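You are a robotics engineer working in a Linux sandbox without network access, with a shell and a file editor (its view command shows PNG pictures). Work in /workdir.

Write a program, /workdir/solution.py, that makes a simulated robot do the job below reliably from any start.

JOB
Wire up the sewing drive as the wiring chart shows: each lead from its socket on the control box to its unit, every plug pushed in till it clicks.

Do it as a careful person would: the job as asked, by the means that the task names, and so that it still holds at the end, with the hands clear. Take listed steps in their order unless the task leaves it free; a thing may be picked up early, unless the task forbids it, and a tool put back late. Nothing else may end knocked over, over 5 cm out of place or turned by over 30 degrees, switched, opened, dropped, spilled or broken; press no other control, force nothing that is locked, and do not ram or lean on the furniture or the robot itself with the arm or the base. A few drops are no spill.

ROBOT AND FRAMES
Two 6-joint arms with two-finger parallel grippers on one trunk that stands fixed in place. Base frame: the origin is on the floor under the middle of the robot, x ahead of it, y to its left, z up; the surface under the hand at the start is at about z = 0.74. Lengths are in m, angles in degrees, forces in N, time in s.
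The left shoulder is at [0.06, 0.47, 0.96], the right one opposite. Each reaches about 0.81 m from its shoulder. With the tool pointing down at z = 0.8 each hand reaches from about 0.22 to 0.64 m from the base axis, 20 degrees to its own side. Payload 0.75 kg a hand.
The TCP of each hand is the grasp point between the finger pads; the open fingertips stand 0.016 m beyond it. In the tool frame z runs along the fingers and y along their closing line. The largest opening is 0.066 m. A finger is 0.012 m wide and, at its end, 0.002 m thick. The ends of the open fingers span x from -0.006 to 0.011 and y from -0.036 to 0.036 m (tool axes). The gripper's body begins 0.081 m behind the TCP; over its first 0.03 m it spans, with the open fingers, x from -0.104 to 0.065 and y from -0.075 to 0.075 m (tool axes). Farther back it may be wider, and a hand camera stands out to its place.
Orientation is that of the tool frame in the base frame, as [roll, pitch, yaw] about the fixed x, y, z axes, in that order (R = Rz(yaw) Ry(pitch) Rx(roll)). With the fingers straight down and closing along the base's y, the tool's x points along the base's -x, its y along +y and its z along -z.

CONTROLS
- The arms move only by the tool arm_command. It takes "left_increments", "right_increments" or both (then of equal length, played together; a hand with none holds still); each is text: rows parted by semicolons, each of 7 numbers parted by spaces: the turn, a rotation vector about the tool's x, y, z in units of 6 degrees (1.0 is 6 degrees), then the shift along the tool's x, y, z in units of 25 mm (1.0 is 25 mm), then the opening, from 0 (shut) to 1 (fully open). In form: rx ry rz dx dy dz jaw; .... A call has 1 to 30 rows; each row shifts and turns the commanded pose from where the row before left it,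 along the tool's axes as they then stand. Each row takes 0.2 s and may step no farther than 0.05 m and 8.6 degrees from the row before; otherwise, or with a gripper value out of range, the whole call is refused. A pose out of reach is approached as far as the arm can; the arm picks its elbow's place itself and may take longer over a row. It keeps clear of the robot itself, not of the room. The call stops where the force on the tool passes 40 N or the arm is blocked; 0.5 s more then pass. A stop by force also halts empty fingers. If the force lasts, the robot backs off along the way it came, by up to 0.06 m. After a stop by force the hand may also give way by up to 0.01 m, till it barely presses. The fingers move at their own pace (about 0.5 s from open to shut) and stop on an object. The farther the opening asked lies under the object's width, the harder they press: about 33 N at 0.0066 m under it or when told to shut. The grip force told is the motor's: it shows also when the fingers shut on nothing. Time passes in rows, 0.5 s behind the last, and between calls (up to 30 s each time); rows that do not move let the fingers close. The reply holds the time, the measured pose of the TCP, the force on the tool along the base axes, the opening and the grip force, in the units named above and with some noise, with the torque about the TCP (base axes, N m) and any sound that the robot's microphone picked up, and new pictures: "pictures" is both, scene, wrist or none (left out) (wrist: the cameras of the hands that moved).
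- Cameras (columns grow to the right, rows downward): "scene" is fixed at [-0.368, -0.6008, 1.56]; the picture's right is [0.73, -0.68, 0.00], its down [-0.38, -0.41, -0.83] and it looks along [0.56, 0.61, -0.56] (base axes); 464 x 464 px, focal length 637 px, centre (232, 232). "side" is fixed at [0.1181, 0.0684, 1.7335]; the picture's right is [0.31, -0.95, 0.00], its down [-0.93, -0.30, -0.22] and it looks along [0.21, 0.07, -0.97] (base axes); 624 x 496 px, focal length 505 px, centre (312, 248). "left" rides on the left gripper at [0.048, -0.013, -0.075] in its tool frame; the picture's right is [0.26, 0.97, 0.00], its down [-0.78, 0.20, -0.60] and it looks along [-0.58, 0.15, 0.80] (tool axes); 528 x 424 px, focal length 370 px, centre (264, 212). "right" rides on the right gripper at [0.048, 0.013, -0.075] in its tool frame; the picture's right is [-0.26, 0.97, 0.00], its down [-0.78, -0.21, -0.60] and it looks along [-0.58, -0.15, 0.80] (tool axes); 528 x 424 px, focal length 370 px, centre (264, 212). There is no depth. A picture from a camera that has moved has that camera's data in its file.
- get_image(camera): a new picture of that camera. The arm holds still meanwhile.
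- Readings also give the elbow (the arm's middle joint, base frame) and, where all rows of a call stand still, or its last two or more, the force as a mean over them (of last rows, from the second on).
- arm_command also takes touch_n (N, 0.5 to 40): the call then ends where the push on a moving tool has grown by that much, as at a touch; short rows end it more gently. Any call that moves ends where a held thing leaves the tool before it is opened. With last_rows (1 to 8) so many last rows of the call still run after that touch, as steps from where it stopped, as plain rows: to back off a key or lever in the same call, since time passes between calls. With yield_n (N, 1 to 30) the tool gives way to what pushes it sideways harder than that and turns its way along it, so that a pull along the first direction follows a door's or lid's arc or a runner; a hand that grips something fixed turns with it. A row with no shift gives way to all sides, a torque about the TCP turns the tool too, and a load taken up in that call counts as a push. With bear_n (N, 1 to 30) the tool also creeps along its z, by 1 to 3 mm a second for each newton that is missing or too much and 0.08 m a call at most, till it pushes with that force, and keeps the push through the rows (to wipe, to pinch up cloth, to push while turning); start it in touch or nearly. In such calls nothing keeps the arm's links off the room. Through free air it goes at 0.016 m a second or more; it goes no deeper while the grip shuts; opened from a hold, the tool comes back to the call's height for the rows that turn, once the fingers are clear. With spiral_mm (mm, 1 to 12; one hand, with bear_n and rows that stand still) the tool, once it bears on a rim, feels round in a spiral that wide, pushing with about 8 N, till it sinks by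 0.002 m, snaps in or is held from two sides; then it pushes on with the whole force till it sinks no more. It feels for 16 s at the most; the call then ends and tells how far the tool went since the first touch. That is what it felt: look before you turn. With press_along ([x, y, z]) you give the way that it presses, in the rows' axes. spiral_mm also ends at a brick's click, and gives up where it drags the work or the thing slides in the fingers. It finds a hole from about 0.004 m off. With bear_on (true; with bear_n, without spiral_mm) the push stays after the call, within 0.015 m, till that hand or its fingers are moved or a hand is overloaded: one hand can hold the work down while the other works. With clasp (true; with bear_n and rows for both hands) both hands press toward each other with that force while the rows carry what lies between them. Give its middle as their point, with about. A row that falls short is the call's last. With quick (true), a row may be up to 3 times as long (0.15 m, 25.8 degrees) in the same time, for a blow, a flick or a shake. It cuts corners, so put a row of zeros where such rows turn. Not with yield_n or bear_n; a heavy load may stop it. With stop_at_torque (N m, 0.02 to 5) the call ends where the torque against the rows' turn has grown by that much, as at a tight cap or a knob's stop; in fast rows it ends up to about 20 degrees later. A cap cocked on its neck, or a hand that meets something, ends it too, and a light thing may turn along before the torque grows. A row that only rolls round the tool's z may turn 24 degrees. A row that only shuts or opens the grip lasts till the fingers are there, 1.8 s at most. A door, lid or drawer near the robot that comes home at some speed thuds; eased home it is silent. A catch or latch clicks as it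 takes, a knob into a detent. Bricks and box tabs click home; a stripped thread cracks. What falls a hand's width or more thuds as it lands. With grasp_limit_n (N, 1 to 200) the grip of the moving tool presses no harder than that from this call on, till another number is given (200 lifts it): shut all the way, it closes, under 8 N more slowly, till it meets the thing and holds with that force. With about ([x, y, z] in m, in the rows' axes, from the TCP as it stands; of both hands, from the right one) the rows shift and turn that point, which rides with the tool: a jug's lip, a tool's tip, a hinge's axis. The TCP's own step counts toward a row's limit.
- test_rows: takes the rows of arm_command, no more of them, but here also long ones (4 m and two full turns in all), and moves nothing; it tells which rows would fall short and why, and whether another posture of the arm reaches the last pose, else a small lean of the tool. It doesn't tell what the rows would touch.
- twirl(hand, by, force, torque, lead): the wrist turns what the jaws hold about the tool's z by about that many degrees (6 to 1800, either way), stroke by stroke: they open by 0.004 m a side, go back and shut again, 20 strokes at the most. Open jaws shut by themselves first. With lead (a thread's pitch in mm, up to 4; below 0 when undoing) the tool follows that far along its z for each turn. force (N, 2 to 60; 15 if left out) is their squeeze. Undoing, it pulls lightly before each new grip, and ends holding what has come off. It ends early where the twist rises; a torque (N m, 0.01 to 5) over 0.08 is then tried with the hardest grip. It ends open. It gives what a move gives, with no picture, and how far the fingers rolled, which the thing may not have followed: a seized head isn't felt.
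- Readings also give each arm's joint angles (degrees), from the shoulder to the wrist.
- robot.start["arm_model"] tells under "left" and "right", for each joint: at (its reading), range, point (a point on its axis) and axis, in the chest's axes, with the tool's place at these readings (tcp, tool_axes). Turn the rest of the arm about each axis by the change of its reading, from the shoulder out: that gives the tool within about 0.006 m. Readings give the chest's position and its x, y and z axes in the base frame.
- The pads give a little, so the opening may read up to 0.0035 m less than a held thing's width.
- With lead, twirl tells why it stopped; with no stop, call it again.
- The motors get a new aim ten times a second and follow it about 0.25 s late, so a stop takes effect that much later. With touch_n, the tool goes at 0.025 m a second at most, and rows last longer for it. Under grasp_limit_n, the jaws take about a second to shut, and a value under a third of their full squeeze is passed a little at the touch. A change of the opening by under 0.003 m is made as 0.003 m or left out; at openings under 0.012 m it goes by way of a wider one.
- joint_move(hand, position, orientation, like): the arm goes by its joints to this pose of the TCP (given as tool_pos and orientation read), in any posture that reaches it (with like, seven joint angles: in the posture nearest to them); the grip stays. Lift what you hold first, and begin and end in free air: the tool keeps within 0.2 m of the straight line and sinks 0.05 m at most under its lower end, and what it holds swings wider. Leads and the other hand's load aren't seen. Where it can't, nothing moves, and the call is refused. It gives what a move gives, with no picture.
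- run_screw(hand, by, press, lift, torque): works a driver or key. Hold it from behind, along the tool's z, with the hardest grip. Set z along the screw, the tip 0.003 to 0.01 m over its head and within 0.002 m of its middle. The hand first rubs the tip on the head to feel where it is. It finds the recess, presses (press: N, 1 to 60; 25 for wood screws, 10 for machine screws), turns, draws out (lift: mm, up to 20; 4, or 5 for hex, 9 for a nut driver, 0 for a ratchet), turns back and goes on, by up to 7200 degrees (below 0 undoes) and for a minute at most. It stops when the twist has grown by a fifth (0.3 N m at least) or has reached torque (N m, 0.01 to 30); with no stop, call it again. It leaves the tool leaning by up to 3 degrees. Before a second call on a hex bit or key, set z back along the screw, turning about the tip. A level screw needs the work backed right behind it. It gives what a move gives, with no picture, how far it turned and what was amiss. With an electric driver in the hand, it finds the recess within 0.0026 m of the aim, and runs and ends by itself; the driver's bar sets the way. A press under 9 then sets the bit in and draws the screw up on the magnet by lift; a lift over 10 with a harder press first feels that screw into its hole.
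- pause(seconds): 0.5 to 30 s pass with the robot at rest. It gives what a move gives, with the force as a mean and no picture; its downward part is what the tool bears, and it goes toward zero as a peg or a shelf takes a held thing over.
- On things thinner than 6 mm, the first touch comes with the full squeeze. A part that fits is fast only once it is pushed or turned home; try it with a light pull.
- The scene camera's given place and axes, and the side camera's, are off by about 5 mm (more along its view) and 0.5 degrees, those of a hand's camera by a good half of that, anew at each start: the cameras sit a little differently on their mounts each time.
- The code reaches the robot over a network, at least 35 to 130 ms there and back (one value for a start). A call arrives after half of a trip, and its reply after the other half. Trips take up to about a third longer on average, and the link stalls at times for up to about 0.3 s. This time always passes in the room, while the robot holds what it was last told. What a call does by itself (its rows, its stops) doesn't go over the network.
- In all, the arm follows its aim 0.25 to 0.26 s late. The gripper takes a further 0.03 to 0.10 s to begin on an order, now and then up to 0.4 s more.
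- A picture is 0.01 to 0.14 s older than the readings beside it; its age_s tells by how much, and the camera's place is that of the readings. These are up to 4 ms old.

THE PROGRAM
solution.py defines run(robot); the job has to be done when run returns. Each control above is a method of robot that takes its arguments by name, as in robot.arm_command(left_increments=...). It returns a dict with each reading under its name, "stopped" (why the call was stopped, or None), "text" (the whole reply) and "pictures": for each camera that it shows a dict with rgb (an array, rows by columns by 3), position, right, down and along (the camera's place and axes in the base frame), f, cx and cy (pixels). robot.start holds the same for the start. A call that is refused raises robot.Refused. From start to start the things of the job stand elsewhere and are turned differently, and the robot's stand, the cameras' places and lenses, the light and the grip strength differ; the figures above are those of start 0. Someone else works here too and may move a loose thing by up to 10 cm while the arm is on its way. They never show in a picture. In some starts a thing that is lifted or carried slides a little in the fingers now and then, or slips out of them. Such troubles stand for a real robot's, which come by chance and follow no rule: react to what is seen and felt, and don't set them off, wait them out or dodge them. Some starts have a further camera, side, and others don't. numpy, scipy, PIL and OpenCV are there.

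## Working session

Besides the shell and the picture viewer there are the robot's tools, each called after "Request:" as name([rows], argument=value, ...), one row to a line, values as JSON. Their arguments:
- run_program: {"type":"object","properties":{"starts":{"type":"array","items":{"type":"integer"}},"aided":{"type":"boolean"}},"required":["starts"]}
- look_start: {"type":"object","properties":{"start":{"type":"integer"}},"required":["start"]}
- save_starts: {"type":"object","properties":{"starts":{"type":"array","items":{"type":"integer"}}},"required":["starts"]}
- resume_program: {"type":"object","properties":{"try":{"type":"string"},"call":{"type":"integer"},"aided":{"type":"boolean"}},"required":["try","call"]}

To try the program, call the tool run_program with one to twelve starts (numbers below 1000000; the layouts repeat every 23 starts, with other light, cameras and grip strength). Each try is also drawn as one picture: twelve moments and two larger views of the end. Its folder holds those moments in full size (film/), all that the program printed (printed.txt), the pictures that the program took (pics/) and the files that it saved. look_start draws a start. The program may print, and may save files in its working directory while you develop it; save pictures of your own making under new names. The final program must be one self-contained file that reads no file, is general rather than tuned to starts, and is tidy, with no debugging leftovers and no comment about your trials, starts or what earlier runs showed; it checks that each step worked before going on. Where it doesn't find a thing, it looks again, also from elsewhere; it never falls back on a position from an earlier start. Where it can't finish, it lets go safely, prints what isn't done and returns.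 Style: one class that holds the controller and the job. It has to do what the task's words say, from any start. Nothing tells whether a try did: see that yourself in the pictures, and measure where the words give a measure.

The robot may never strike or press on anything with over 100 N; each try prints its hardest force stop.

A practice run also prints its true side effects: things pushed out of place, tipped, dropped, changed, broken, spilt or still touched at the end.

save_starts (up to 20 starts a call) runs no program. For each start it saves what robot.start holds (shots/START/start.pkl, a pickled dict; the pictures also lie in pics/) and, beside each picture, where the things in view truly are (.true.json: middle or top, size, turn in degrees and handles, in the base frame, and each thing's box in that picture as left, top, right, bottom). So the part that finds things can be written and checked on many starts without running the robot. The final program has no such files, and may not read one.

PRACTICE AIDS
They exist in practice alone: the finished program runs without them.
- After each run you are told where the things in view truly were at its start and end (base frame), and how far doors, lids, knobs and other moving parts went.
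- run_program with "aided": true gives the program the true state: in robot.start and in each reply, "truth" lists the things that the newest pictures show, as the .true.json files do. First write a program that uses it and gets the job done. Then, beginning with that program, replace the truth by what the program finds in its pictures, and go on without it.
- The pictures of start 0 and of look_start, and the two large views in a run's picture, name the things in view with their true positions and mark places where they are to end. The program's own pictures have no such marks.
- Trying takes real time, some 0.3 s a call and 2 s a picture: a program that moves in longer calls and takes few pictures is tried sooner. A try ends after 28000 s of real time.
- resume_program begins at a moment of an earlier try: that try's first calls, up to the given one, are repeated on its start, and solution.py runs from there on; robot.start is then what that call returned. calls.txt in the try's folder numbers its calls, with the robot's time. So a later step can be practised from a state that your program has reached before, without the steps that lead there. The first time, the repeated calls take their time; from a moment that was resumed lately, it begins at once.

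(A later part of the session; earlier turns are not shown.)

View /workdir/v/a.png

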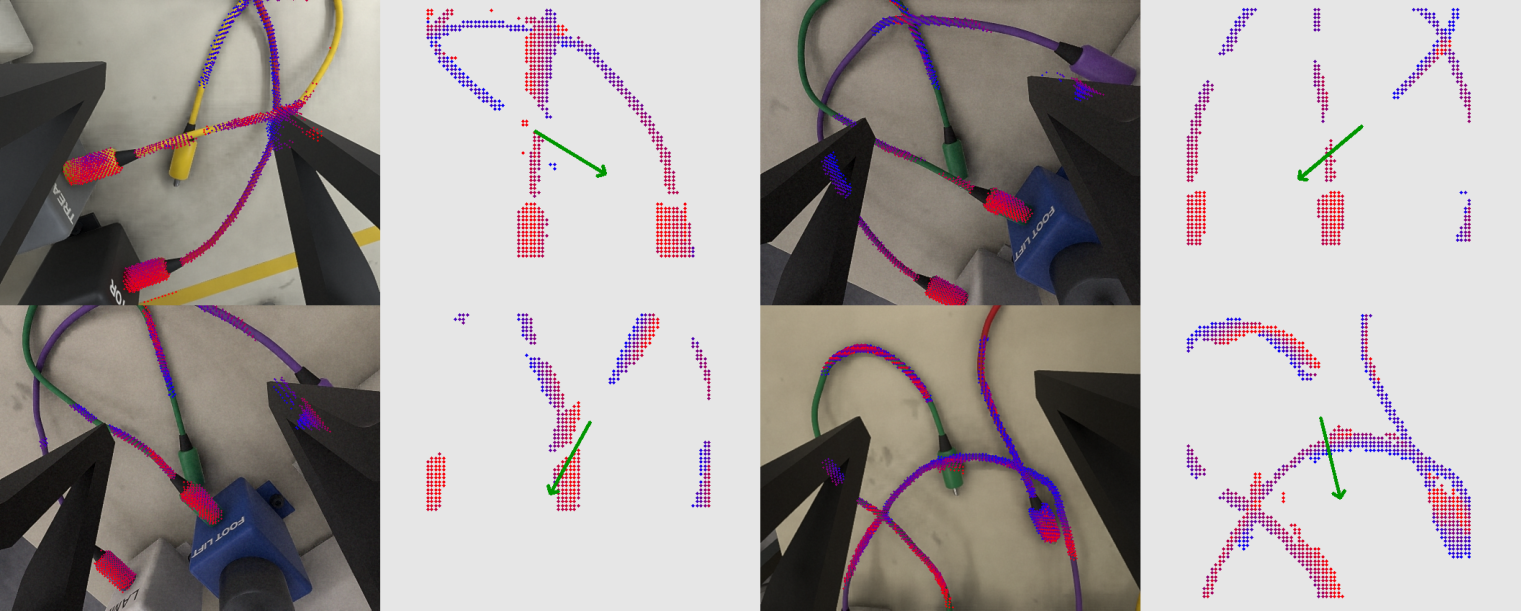

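```bash
cd /workdir; ls; cat solution.py; wc -l dev/*.py
```

```text
dev
pics
runs
shots
solution.py
start0
v
import sys,os
sys.path.insert(0,'/workdir/dev')
from harness import *
def run(robot):
    j=Dev(robot)
    try:
        for h in SIDE: j.park(h)
        m=j.find_row(); j.park('right')
        j.log(j.survey(m),j.find_sockets(m),j.row,len(j.sightings))
        for h in SIDE: j.calibrate_white(h); a=j.arms[h]; j.log(h,np.degrees(a.error[:9]).round(2),a.error[9:]*1e3,np.degrees(a.play).round(2))
        j.wire_up()
    finally: j.save()
    63 dev/base.py
     7 dev/crop.py
   106 dev/ctl.py
    38 dev/ex.py
    33 dev/ex2.py
    52 dev/fing.py
    55 dev/fitm.py
    45 dev/fshape.py
    86 dev/harness.py
    10 dev/mont.py
    16 dev/plot.py
    35 dev/rect.py
  1249 dev/sew.py
   491 dev/sew_v1.py
  1041 dev/sew_v2.py
  1128 dev/sew_v3.py
    82 dev/sfm.py
     7 dev/show.py
    13 dev/stiff.py
    12 dev/stub.py
    20 dev/sumry.py
    17 dev/t.py
     7 dev/tr.py
    14 dev/tsock.py
  4627 total
```

```bash
cd /workdir/dev; sed -n 1,520p sew.py
```

```text
"""Wire up the sewing drive: four leads, each from its socket on the control box to its unit."""
from itertools import product
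from types import SimpleNamespace

import cv2
import numpy as np
from scipy.ndimage import maximum_filter
from scipy.optimize import least_squares
from scipy.spatial import cKDTree
from scipy.spatial.transform import Rotation

# Lengths are in m; constants and tool attitudes are in degrees, joint angles in radians.
SIDE = {"left": 1.0, "right": -1.0}
TABLE = 0.74
UP = np.array([0.0, 0.0, 1.0])

# The arm, from the waist to the wrist's roll: its safe range, the dead band that friction leaves
# round each joint's aim, and the sag of that band's middle.
JOINT_RANGE = np.radians([[-120, -60, 28, -120, 16, -168], [120, 67, 150, 120, 115, 168]])
PLAY = np.radians([0.55, 1.45, 0.9, 0.4, 0.4, 0.6])
SAG = np.radians([0.0, 0.5, 0.0, 0.0, 0.15, 0.0])
# The joints' stiffness (N m per rad), and how far the waist may lag before the arm counts as blocked.
STIFFNESS = np.array([70.0, 250.0, 210.0, 40.0, 120.0, 15.0])
WAIST_LAG = np.radians(7.2)
# Likely size of an arm's errors: joint offsets (rad), then its camera's turn (rad) and shift.
ERROR_SIZE = np.r_[np.radians([1, 1, 1, 3, 1.5, 2.5, 0.25, 0.25, 0.25]), 0.003, 0.003, 0.003]
JAW_SPAN, RELEASE_WIDTH, GRIP_WIDTH = 0.066, 0.024, 0.0135
TIP_Z = 0.016
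# A finger's rear, front, inner and outer face: where each is at the tip, and how it slopes behind it.
FINGER = np.array([[0.0096, 0.202], [-0.0002, -0.351], [0.0, 0.096], [0.002, 0.436]])

# The gripper behind the fingers, as boxes in the tool's frame: rail, hand camera, front housing, wrist.
GRIPPER = (((-0.03, 0.018), (-0.075, 0.075), (-0.10, -0.072)), ((0.035, 0.065), (-0.03, 0.03), (-0.095, -0.07)),
           ((-0.12, -0.06), (-0.03, 0.03), (-0.14, -0.095)), ((-0.04, 0.03), (-0.03, 0.03), (-0.23, -0.13)))

# The wiring chart, and each lead's hue (degrees) and saturation.
WIRING = {"green": ("A", "FOOT LIFT"), "red": ("B", "MOTOR"), "yellow": ("C", "TREADLE"), "purple": ("D", "LAMP")}
HUES = {"green": (148, 0.45), "red": (-3, 0.68), "yellow": (50, 0.67), "purple": (262, 0.46)}

# The drive: each socket's place along the row (to the left of the box's middle), and how bright
# its housing is beside its metal ring.
SOCKET_Z = TABLE + 0.042
SOCKETS = {"A": (0.063, 1.3), "B": (0.021, 1.3), "C": (-0.021, 1.3), "D": (-0.063, 1.3),
           "MOTOR": (0.25, 0.0), "TREADLE": (0.16, 0.5), "FOOT LIFT": (-0.16, 0.2), "LAMP": (-0.25, 1.3)}
# What stands on the table, as boxes in the row's frame (into the faces, to the left, top): the control
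# box, the chart, the neighbouring workplace, and each unit's housing, knob and feet.
FIXTURES = [(0.0, 0.10, -0.088, 0.088, 0.85), (0.085, 0.5, -0.5, 0.5, 0.87), (0.12, 0.5, -0.5, 0.9, 1.02), (-0.5, 0.5, 0.36, 0.9, 0.80)] + [
    (near, 0.06, along - half, along + half, top) for along in (-0.25, -0.16, 0.16, 0.25)
    for near, half, top in ((0.0, 0.025, 0.812), (0.01, 0.02, 0.875), (0.01, 0.04, 0.75))]

# A plug: the radius of its coloured body and of its black relief along its axis, from its middle.
BODY = ((-0.0132, 0.0062), (-0.0114, 0.0074), (0.0163, 0.00726), (0.017, 0.006))
RELIEF = ((-0.0251, 0.003), (-0.0132, 0.0049))
PIN_TIP, PIN_LENGTH, PLUG_RADIUS = 0.026, 0.009, 0.0075
PLUG_Z = TABLE + PLUG_RADIUS
CORD_REACH = 0.29
HOVER = 0.055

# The top view of the table: 1 mm cells, x down the rows and y along the columns.
MAP_CORNER, MAP_SHAPE = np.array([0.15, -0.55, PLUG_Z]), (450, 1100)


def unit(vectors):
    return vectors / np.linalg.norm(vectors, axis=-1, keepdims=True)


def turn(vector):
    return Rotation.from_rotvec(vector).as_matrix()


def turn_of(matrix):
    return Rotation.from_matrix(matrix).as_rotvec()


def attitude(yaw=0.0, lean=0.0, roll=0.0):
    """Tool axes with the fingers down, leant forward, rolled to the left and turned to a heading."""
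    angles = np.stack(np.broadcast_arrays(180.0 - np.asarray(lean), roll, yaw), axis=-1)
    return Rotation.from_euler("yxz", angles, degrees=True).as_matrix()


def heading_vector(yaw):
    return np.stack(np.broadcast_arrays(np.cos(np.radians(yaw)), np.sin(np.radians(yaw)), 0.0), axis=-1)


def heading_of(vector):
    return np.degrees(np.arctan2(vector[..., 1], vector[..., 0]))


def options(*ranges):
    """All combinations of the values, as one array for each range."""
    return np.array(list(product(*ranges)), float).T


def turned(axes, points):
    """Each point turned by its axes."""
    return (axes @ points[..., None])[..., 0]


def socket_pattern(housing, pitch, blur):
    """What a socket looks like from the front: a dark hole in a metal ring in its housing."""
    half = int(0.0061 / pitch)
    fine = (np.arange(5 * (2 * half + 1)) - 5 * half - 2) * pitch / 5
    radius = np.hypot(*np.meshgrid(fine, fine))
    levels = np.select([radius < 0.0031, radius < 0.0039], [0.0, 1.0], housing).astype(np.float32)
    levels = cv2.GaussianBlur(levels, (0, 0), min(blur, 0.0005) * 5 / pitch)
    return cv2.resize(levels, (2 * half + 1,) * 2, interpolation=cv2.INTER_AREA)


def peak_of(score):
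    """Column and row of a map's highest value, to a fraction of a cell."""
    row, column = np.array(np.unravel_index(score[1:-1, 1:-1].argmax(), np.array(score.shape) - 2)) + 1
    triples = score[row, column - 1:column + 2], score[row - 1:row + 2, column]
    return np.array([column, row]) + [np.clip((a - c) / min(2 * (a - 2 * b + c), -1e-9), -1, 1) for a, b, c in triples]


def finger_faces(width, back):
    """Where a finger's rear, front, inner and outer faces are so far behind its tip."""
    rear, front, inner, outer = (tip + slope * back for tip, slope in FINGER)
    return rear, front, inner + width / 2, outer + width / 2


def finger_corners(width, back):
    """Both fingers' corners (inner rear, inner front, outer front, outer rear) so far behind the tips."""
    rear, front, inner, outer = finger_faces(width, back)
    finger = np.c_[[rear, front, front, rear], [inner, inner, outer, outer], np.full(4, TIP_Z - back)]
    return np.array([finger, finger * [1, -1, 1]])


def gripper_points(width):
    """Points all over the gripper, in the tool's frame."""
    corners = np.array([finger_corners(width, back) for back in np.arange(0.0, 0.073, 0.008)])
    fingers = np.linspace(corners[:, :, ::2], corners[:, :, 1::2], 4).reshape(-1, 3)
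    return np.vstack([fingers] + [options(np.linspace(*x, 3), np.linspace(*y, 5), z).T for x, y, z in GRIPPER])


def intrusion(points, tcp, axes, width):
    """For each pose, how much of these points lies in or between the fingers; about 3 for a cord under their tips."""
    x, y, z = np.moveaxis((points - tcp[:, None]) @ axes, -1, 0)
    rear, front, _, outer = finger_faces(width[:, None], TIP_Z - z)
    inside = np.minimum.reduce([rear - x, x - front, outer - np.abs(y), 3 * (TIP_Z - z)])
    return np.maximum(inside + 0.001, 0).sum(axis=1) / 0.08


def plug_points(plug, shape):
    """Rings of points on a part of a plug."""
    side = unit(np.cross(plug.axis, UP))
    angles = np.linspace(0, 2 * np.pi, 32, endpoint=False)[:, None]
    ring = np.cos(angles) * side + np.sin(angles) * np.cross(side, plug.axis)
    return np.vstack([plug.centre + along * plug.axis + radius * ring for along, radius in shape])


def cord_end(plug):
    return plug.centre + RELIEF[0][0] * plug.axis


def holding(axis, yaw, roll):
    """Tool axes that give a direction in the tool's frame this heading, level, with the hand rolled about it."""
    up = unit(axis[2] * axis - UP)
    angles = np.stack(np.broadcast_arrays(roll, yaw), axis=-1)
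    return Rotation.from_euler("xz", angles, degrees=True).as_matrix() @ np.array([axis, np.cross(up, axis), up])


def map_pixels(points):
    return (points - MAP_CORNER)[..., 1::-1] * 1000 + 0.5


def fill_hull(mask, pixels, value):
    cv2.fillConvexPoly(mask, cv2.convexHull(np.clip(pixels, -1e4, 1e4).astype(np.int32)), value)


def sample(image, pixels):
    """Image values at pixel positions (an array of rows of them); zero outside."""
    at = (pixels - 0.5).astype(np.float32)
    return cv2.remap(image, at[..., 0], at[..., 1], cv2.INTER_LINEAR)


def find_edges(inside, pixels, normals, reach):
    """Where the map `inside` falls off most steeply along each outward normal, and by how much."""
    steps = np.arange(-reach - 1, reach + 1.1, 0.5)
    profile = sample(inside, pixels[:, None] + steps[:, None] * normals[:, None])
    drop = profile[:, :-4] - profile[:, 4:]
    best = np.clip(drop.argmax(axis=1), 1, drop.shape[1] - 2)
    before, peak, after = (drop[np.arange(len(best)), best + k] for k in (-1, 0, 1))
    fraction = np.clip((before - after) / np.minimum(2 * (before - 2 * peak + after), -1e-6), -1, 1)
    return pixels + (steps[best + 2] + 0.5 * fraction)[:, None] * normals, peak


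class Job:
    def __init__(self, robot):
        self.robot = robot
        self.now = robot.start
        self.arms = {}
        for hand in SIDE:
            self.set_up_arm(hand)
        self.survey_views = []
        self.matches = []
        self.sightings = []
        self.sockets = {name: SimpleNamespace(name=name, along=along, housing=housing, wired=False)
                        for name, (along, housing) in SOCKETS.items()}
        self.row = np.zeros(3)
        self.plugs = []
        self.views = []
        self.begun = set()
        self.setbacks = dict.fromkeys(WIRING, 0)
        self.dice = np.random.default_rng(0)
        self.clicks = 0

    # ---- Kinematics ----

    def set_up_arm(self, hand):
        model = self.now["arm_model"][hand]
        points = np.array(model["point"])
        upper = points[3] - points[1]
        self.arms[hand] = arm = SimpleNamespace(
            shoulder=points[1] + self.now["chest position"],
            upper=np.linalg.norm(upper),
            crook=np.arctan2(np.hypot(*upper[:2]), upper[2]) - np.radians(model["at"][1]),
            fore=np.linalg.norm(points[5] - points[3]),
            hand=np.linalg.norm(model["tcp"] - points[5]),
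            error=np.zeros(12), sag=SAG.copy(), play=PLAY.copy(), jaw=1.0, finger_edges=None, white=None, held=None)
        arm.aim = self.read_joints(hand)
        tcp, axes = self.forward(hand, arm.aim)
        picture = self.now["pictures"][hand]
        arm.eye = (picture["position"] - tcp) @ axes
        arm.eye_axes = axes.T @ self.picture_axes(picture)
        arm.f, arm.centre = picture["f"], np.array([picture["cx"], picture["cy"]])

    def forward(self, hand, joints):
        """The TCP and the tool's axes at these joint angles (one set or many)."""
        arm = self.arms[hand]
        waist, shoulder, elbow = np.moveaxis(joints[..., :3], -1, 0)
        upper = Rotation.from_euler("ZY", np.stack([waist, shoulder + arm.crook], axis=-1))
        fore = Rotation.from_euler("ZY", np.stack([waist, shoulder + elbow], axis=-1))
        axes = (fore * Rotation.from_euler("ZYZ", joints[..., 3:])).as_matrix()
        return arm.shoulder + upper.apply(UP * arm.upper) + fore.apply(UP * arm.fore) + axes[..., 2] * arm.hand, axes

    def inverse(self, hand, tcp, axes):
        """Joint angles for these poses; a pose too far away gets a straight elbow."""
        arm = self.arms[hand]
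        wrist = tcp - axes[..., 2] * arm.hand - arm.shoulder
        x, y, z = np.moveaxis(wrist, -1, 0)
        span = np.linalg.norm(wrist, axis=-1)
        bend = np.arccos(np.clip((span**2 - arm.upper**2 - arm.fore**2) / (2 * arm.upper * arm.fore), -1, 1))
        rise = np.arctan2(np.hypot(x, y), z) - np.arctan2(arm.fore * np.sin(bend), arm.upper + arm.fore * np.cos(bend))
        waist = np.arctan2(y, x)
        fore = Rotation.from_euler("ZY", np.stack([waist, rise + bend], axis=-1))
        wrist_angles = (fore.inv() * Rotation.from_matrix(axes)).as_euler("ZYZ")
        return np.concatenate([np.stack([waist, rise - arm.crook, bend + arm.crook], axis=-1), wrist_angles], axis=-1)

    @staticmethod
    def joint_room(joints):
        """How far (degrees) the nearest joint is from the end of its safe range."""
        return np.degrees(np.minimum(joints - JOINT_RANGE[0], JOINT_RANGE[1] - joints).min(axis=-1))

    def read_joints(self, hand):
        axes = Rotation.from_euler("xyz", self.now[hand + "_orientation"], degrees=True).as_matrix()
        return self.inverse(hand, np.array(self.now[hand + "_tool_pos"]), axes)

    def joints(self, hand):
        """The true joint angles: the motors' readings plus the calibrated offsets."""
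        return self.read_joints(hand) + self.arms[hand].error[:6]

    def pose(self, hand):
        return self.forward(hand, self.joints(hand))

    def place_of(self, hand, point):
        """Where a point that rides with the tool is."""
        tcp, axes = self.pose(hand)
        return tcp + axes @ point

    def jacobian(self, hand, point):
        """How a point that rides with the tool moves with each joint."""
        tcp, axes = self.forward(hand, self.joints(hand) + np.vstack([np.zeros(6), 1e-4 * np.eye(6)]))
        places = tcp + axes @ point
        return (places[1:] - places[0]).T / 1e-4

    # ---- Motion ----

    def send(self, hand, aims):
        """Play a list of joint aims; false if the arm stopped or fell short."""
        arm = self.arms[hand]
        aims = np.vstack([self.joint_path(hand, start, goal, 0.045, 8.0) for start, goal in zip([arm.aim, *aims], aims)])
        for first in range(0, len(aims), 30):
            part = np.array([arm.aim, *aims[first:first + 30]])
            tcp, axes = self.forward(hand, part)
            back = axes[:-1].transpose(0, 2, 1)
            turns = np.degrees(turn_of(back @ axes[1:])) / 6.0
            shifts = turned(back, np.diff(tcp, axis=0)) / 0.025
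            rows = "; ".join(" ".join(f"{v:.5f}" for v in (*a, *b, arm.jaw)) for a, b in zip(turns, shifts))
            self.now = self.robot.arm_command(**{hand + "_increments": rows})
            self.clicks += "snap" in self.now["text"] or "click" in self.now["text"]
            if self.now["stopped"] or "out of reach" in self.now["text"]:
                arm.aim, arm.sag = self.read_joints(hand), SAG.copy()
                return False
            arm.aim = part[-1]
        return True

    def follow(self, hand, path):
        """Go along a path of true joint angles, aiming ahead by each joint's dead band."""
        arm = self.arms[hand]
        aim, passed, way, aims = arm.aim, self.joints(hand), np.zeros(6), []
        for joints in path:
            moving = np.abs(joints - passed) > np.radians([0.025, 0.025, 0.04, 0.15, 0.15, 0.2])
            way = np.where(moving, np.sign(joints - passed), way)
            passed = np.where(moving, joints, passed)
            aim = np.where(moving, joints - arm.error[:6] - arm.sag + way * arm.play / 2, aim)
            aims.append(aim)
        if not self.send(hand, aims):
            return False
        arm.sag = np.where(way != 0, self.read_joints(hand) - arm.aim + way * arm.play / 2, arm.sag)
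        return True

    def strain(self, hand):
        """How far something has held the tool back since the arm last hung free."""
        return np.linalg.norm(self.jacobian(hand, np.zeros(3)) @ (self.arms[hand].sag - SAG))

    def hang_free(self, hand):
        """With nothing touching the tool, what is left of the joints' lag is a drift of the commanded pose."""
        arm = self.arms[hand]
        arm.aim, arm.sag = arm.aim + arm.sag - SAG, SAG.copy()

    def relax(self, hand):
        """Stop pushing or pulling, and stay in place."""
        self.arms[hand].sag = SAG.copy()
        self.send(hand, self.joint_path(hand, self.arms[hand].aim, self.read_joints(hand) - SAG, 0.015))

    def lead(self, hand, path):
        """Go along a path; with a plug in the hand bit by bit, giving up if its cord catches."""
        for part in np.array_split(path, (len(path) + 2) // 3 if self.arms[hand].held else 1):
            if not self.follow(hand, part):
                return False
            if self.arms[hand].held and self.strain(hand) > 0.016:
                self.relax(hand)
                return False
        self.hang_free(hand)
        return True

    def measure_play(self, hand):
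        """Rock all joints to and fro to learn their dead bands."""
        arm, lags = self.arms[hand], []
        middle = self.read_joints(hand)
        for way in (1, -1, 1, -1):
            if not self.send(hand, np.linspace(arm.aim, middle + way * np.radians(2.0), 4)[1:]):
                return
            lags.append(way * (arm.aim - self.read_joints(hand)))
        arm.play = np.clip(np.sum(lags, axis=0) / 2, 0.5 * PLAY, 1.7 * PLAY)
        arm.sag = lags[-1] - arm.play / 2

    def straight_path(self, hand, start, tcp, axes, step):
        """Joint angles along the straight line from a posture to a pose."""
        here, facing = self.forward(hand, start)
        twist = turn_of(facing.T @ axes)
        count = int(max(np.linalg.norm(tcp - here) / step, np.linalg.norm(twist) / np.radians(6.0))) + 1
        share = np.arange(1, count + 1)[:, None] / count
        return self.inverse(hand, here + share * (tcp - here), facing @ turn(share * twist))

    def joint_path(self, hand, start, goal, step=0.03, degrees=6.0):
        """Joint angles evenly between two postures, close enough together to be rows."""
        tcp, axes = self.forward(hand, np.linspace(start, goal, 11))
        shift = np.linalg.norm(np.diff(tcp, axis=0), axis=1).max()
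        twist = np.linalg.norm(turn_of(axes[:-1].transpose(0, 2, 1) @ axes[1:]), axis=1).max()
        return np.linspace(start, goal, int(10 * max(shift / step, twist / np.radians(degrees))) + 2)[1:]

    def move(self, hand, tcp, axes, step=0.012):
        """Go straight to a pose."""
        return self.follow(hand, self.straight_path(hand, self.joints(hand), tcp, axes, step))

    def shift(self, hand, *offsets):
        """Go straight by each of these offsets in turn."""
        tcp, axes = self.pose(hand)
        path = [self.joints(hand)]
        for goal in tcp + np.cumsum(offsets, axis=0):
            path.extend(self.straight_path(hand, path[-1], goal, axes, 0.012))
        return self.lead(hand, path[1:])

    def steer(self, hand, point, goal):
        """One fine step that brings a point that rides with the tool onto its goal, by the three large joints."""
        change = np.linalg.solve(self.jacobian(hand, point)[:, :3], goal - self.place_of(hand, point))
        return self.follow(hand, [self.joints(hand) + np.r_[change, 0, 0, 0]])

    def set_jaw(self, hand, width):
        """Open or shut the fingers; gives the opening that they come to."""
        self.arms[hand].jaw = min(1.0, width / JAW_SPAN)
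        self.send(hand, [self.arms[hand].aim])
        return self.now[hand + "_width"]

    def clearance(self, tcp, axes, points):
        """For each pose, the least gap between these points of the tool and the drive with its plugs."""
        places = (tcp[:, None] + points @ axes.transpose(0, 2, 1) - [*self.row[:2], 0]) @ turn(UP * np.radians(self.row[2]))
        boxes = [([near, right, 0], [far, left, top], 0.0) for near, far, right, left, top in FIXTURES]
        boxes += [([-0.037, socket.along, SOCKET_Z], [0, socket.along, SOCKET_Z], PLUG_RADIUS)
                  for socket in self.sockets.values() if socket.wired]
        return np.min([np.linalg.norm(places - np.clip(places, low, high), axis=-1).min(axis=1) - radius
                       for low, high, radius in boxes], axis=0)

    def travel(self, hand, goal):
        """Go to a posture through free air, by a detour upwards and backwards if the direct way is too tight."""
        start, held = self.joints(hand), self.arms[hand].held
        points = gripper_points(self.now[hand + "_width"])
        if held:
            points = np.vstack([points, plug_points(held, BODY + ((PIN_TIP, 0.003),))[::8]])
        tcp, axes = self.forward(hand, np.array([start, goal]))
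        ways = []
        for back, up in ((0, 0), (0.02, 0.01), (0, 0.03), (0.03, 0.04), (0.06, 0.03), (0.02, 0.08), (0.07, 0.08), (0.05, 0.13)):
            stops = [start, *self.inverse(hand, tcp + [-back, 0, up], axes), goal] if up else [start, goal]
            path = np.vstack([self.joint_path(hand, *ends, 0.015 if held else 0.03) for ends in zip(stops, stops[1:])])
            places, facings = self.forward(hand, np.vstack([start, path]))
            gaps = (places[:, None] + points @ facings.transpose(0, 2, 1))[..., 2].min(axis=1) - TABLE - 0.02
            if self.sightings:
                gaps = np.minimum(gaps, self.clearance(places, facings, points))
            spare = min(gaps.min() - min(0.015, gaps[0] - 0.002, gaps[-1] - 0.002), 0.0)
            ways.append((spare + 0.002 * min(self.joint_room(path).min() + 5, 0.0), path))
            if ways[-1][0] == 0:
                break
        return self.lead(hand, max(ways, key=lambda way: way[0])[1])

    def park(self, hand):
        return self.travel(hand, self.inverse(hand, np.array([0.28, 0.36 * SIDE[hand], 1.02]), attitude()))

    # ---- Cameras ----

    @staticmethod
    def picture_axes(picture):
        return turn(turn_of(np.array([picture["right"], picture["down"], picture["along"]]).T))

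    def look(self, hand):
        """A picture by a hand's camera, with the joint readings that go with it."""
        arm = self.arms[hand]
        picture = self.robot.get_image(camera=hand)["pictures"][hand]
        axes = self.picture_axes(picture) @ arm.eye_axes.T
        view = SimpleNamespace(hand=hand, rgb=np.asarray(picture["rgb"]), width=self.now[hand + "_width"],
                               joints=self.inverse(hand, picture["position"] - axes @ arm.eye, axes))
        self.place_camera(view)
        view.grey, view.free = view.rgb.mean(axis=2, dtype=np.float32), self.free_pixels(view)
        return view

    def face_on(self, view, image, middle, yaw, size, pitch):
        """Part of a picture redrawn as an upright face at this heading looks from straight in front."""
        arm = self.arms[view.hand]
        columns, rows = (2 * int(length / pitch / 2) + 1 for length in size)
        right, down = heading_vector(yaw - 90) * pitch, -UP * pitch
        corner = middle - right * (columns // 2) - down * (rows // 2)
        lens = np.array([[arm.f, 0, arm.centre[0] - 0.5], [0, arm.f, arm.centre[1] - 0.5], [0, 0, 1]])
        warp = lens @ view.axes.T @ np.c_[right, down, corner - view.eye]
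        return cv2.warpPerspective(image, warp, (columns, rows), flags=cv2.INTER_LINEAR | cv2.WARP_INVERSE_MAP)

    def mount(self, hand):
        """The camera's true place and axes in the tool's frame."""
        arm = self.arms[hand]
        return arm.eye + arm.error[9:], turn(arm.error[6:9]) @ arm.eye_axes

    def place_camera(self, view):
        view.tcp, view.tool = self.forward(view.hand, view.joints + self.arms[view.hand].error[:6])
        eye, axes = self.mount(view.hand)
        view.eye, view.axes = view.tcp + view.tool @ eye, view.tool @ axes

    def project(self, view, points):
        arm = self.arms[view.hand]
        local = (points - view.eye) @ view.axes
        return local[..., :2] / np.maximum(local[..., 2:], 1e-4) * arm.f + arm.centre

    def rays(self, view, pixels):
        arm = self.arms[view.hand]
        return unit(np.insert((pixels - arm.centre) / arm.f, 2, 1.0, axis=-1)) @ view.axes.T

    def on_level(self, view, pixels, height):
        """Where the rays through these pixels meet a level plane."""
        rays = self.rays(view, pixels)
        return view.eye + rays * (height - view.eye[2]) / np.minimum(rays[..., 2:], -1e-6)

    def free_pixels(self, view, margin=3):
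        """The part of a picture that the camera's own fingers leave open."""
        mask = np.ones(view.rgb.shape[:2], np.uint8)
        for corners in np.concatenate([finger_corners(view.width, back) for back in (0.0, 0.075)], axis=1):
            fill_hull(mask, self.project(view, view.tcp + corners @ view.tool.T), 0)
        return cv2.erode(mask, np.ones((2 * margin + 1,) * 2, np.uint8))

    # ---- Calibration ----

    def finger_outline(self, view):
        """Pixels along the outline of the open fingertips, and the outward normals there."""
        tips, roots = finger_corners(view.width, 0.0), finger_corners(view.width, 0.022)
        pixels, normals = [], []
        for tip, root in zip(tips, roots):
            tip, root = (self.project(view, view.tcp + corners @ view.tool.T) for corners in (tip, root))
            for start, end in ((tip[3], root[3]), (tip[1], root[1]), (tip[0], tip[1])):
                normal = unit((end - start)[::-1] * [-1, 1])
                pixels.append(np.linspace(start, end, 12)[2:-2])
                normals += [normal * np.sign(normal @ (start - np.vstack([tip, root]).mean(axis=0)))] * 8
        return np.vstack(pixels), np.array(normals)

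    def calibrate_mount(self, hand):
        """Find where the camera sits on its hand from how the fingertips show in its pictures."""
        arm = self.arms[hand]
        views = [view for view in self.survey_views if view.hand == hand]
        dark = 255 - np.mean([view.rgb.mean(axis=2) for view in views], axis=0).astype(np.float32)

        def misfit(shift):
            arm.error[9:] = shift
            self.place_camera(views[0])
            return self.finger_misfit(views[0])

        for reach in (30, 20, 10, 5, 3):
            self.place_camera(views[0])
            pixels, normals = self.finger_outline(views[0])
            arm.finger_edges = find_edges(dark, pixels, normals, reach)[0], normals
            misfit(least_squares(misfit, arm.error[9:].copy(), x_scale=0.001, loss="soft_l1", f_scale=reach / 10).x)
        for view in views:
            self.place_camera(view)
            view.free = self.free_pixels(view)

    def calibrate_white(self, hand):
        """Take the colour of the table in front of the drive for the camera's white."""
        spots = np.r_[self.row[:2], TABLE] + options(np.arange(-0.15, -0.02, 0.005), np.arange(-0.25, 0.25, 0.005), [0]).T
        colours = [sample(view.rgb, pixels)[sample(view.free, pixels) > 0] for view in self.survey_views if view.hand == hand
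                   for pixels in [self.project(view, spots[None])]]
        self.arms[hand].white = np.median(np.vstack(colours), axis=0).astype(np.float32)

    def finger_misfit(self, view):
        edges, normals = self.arms[view.hand].finger_edges
```

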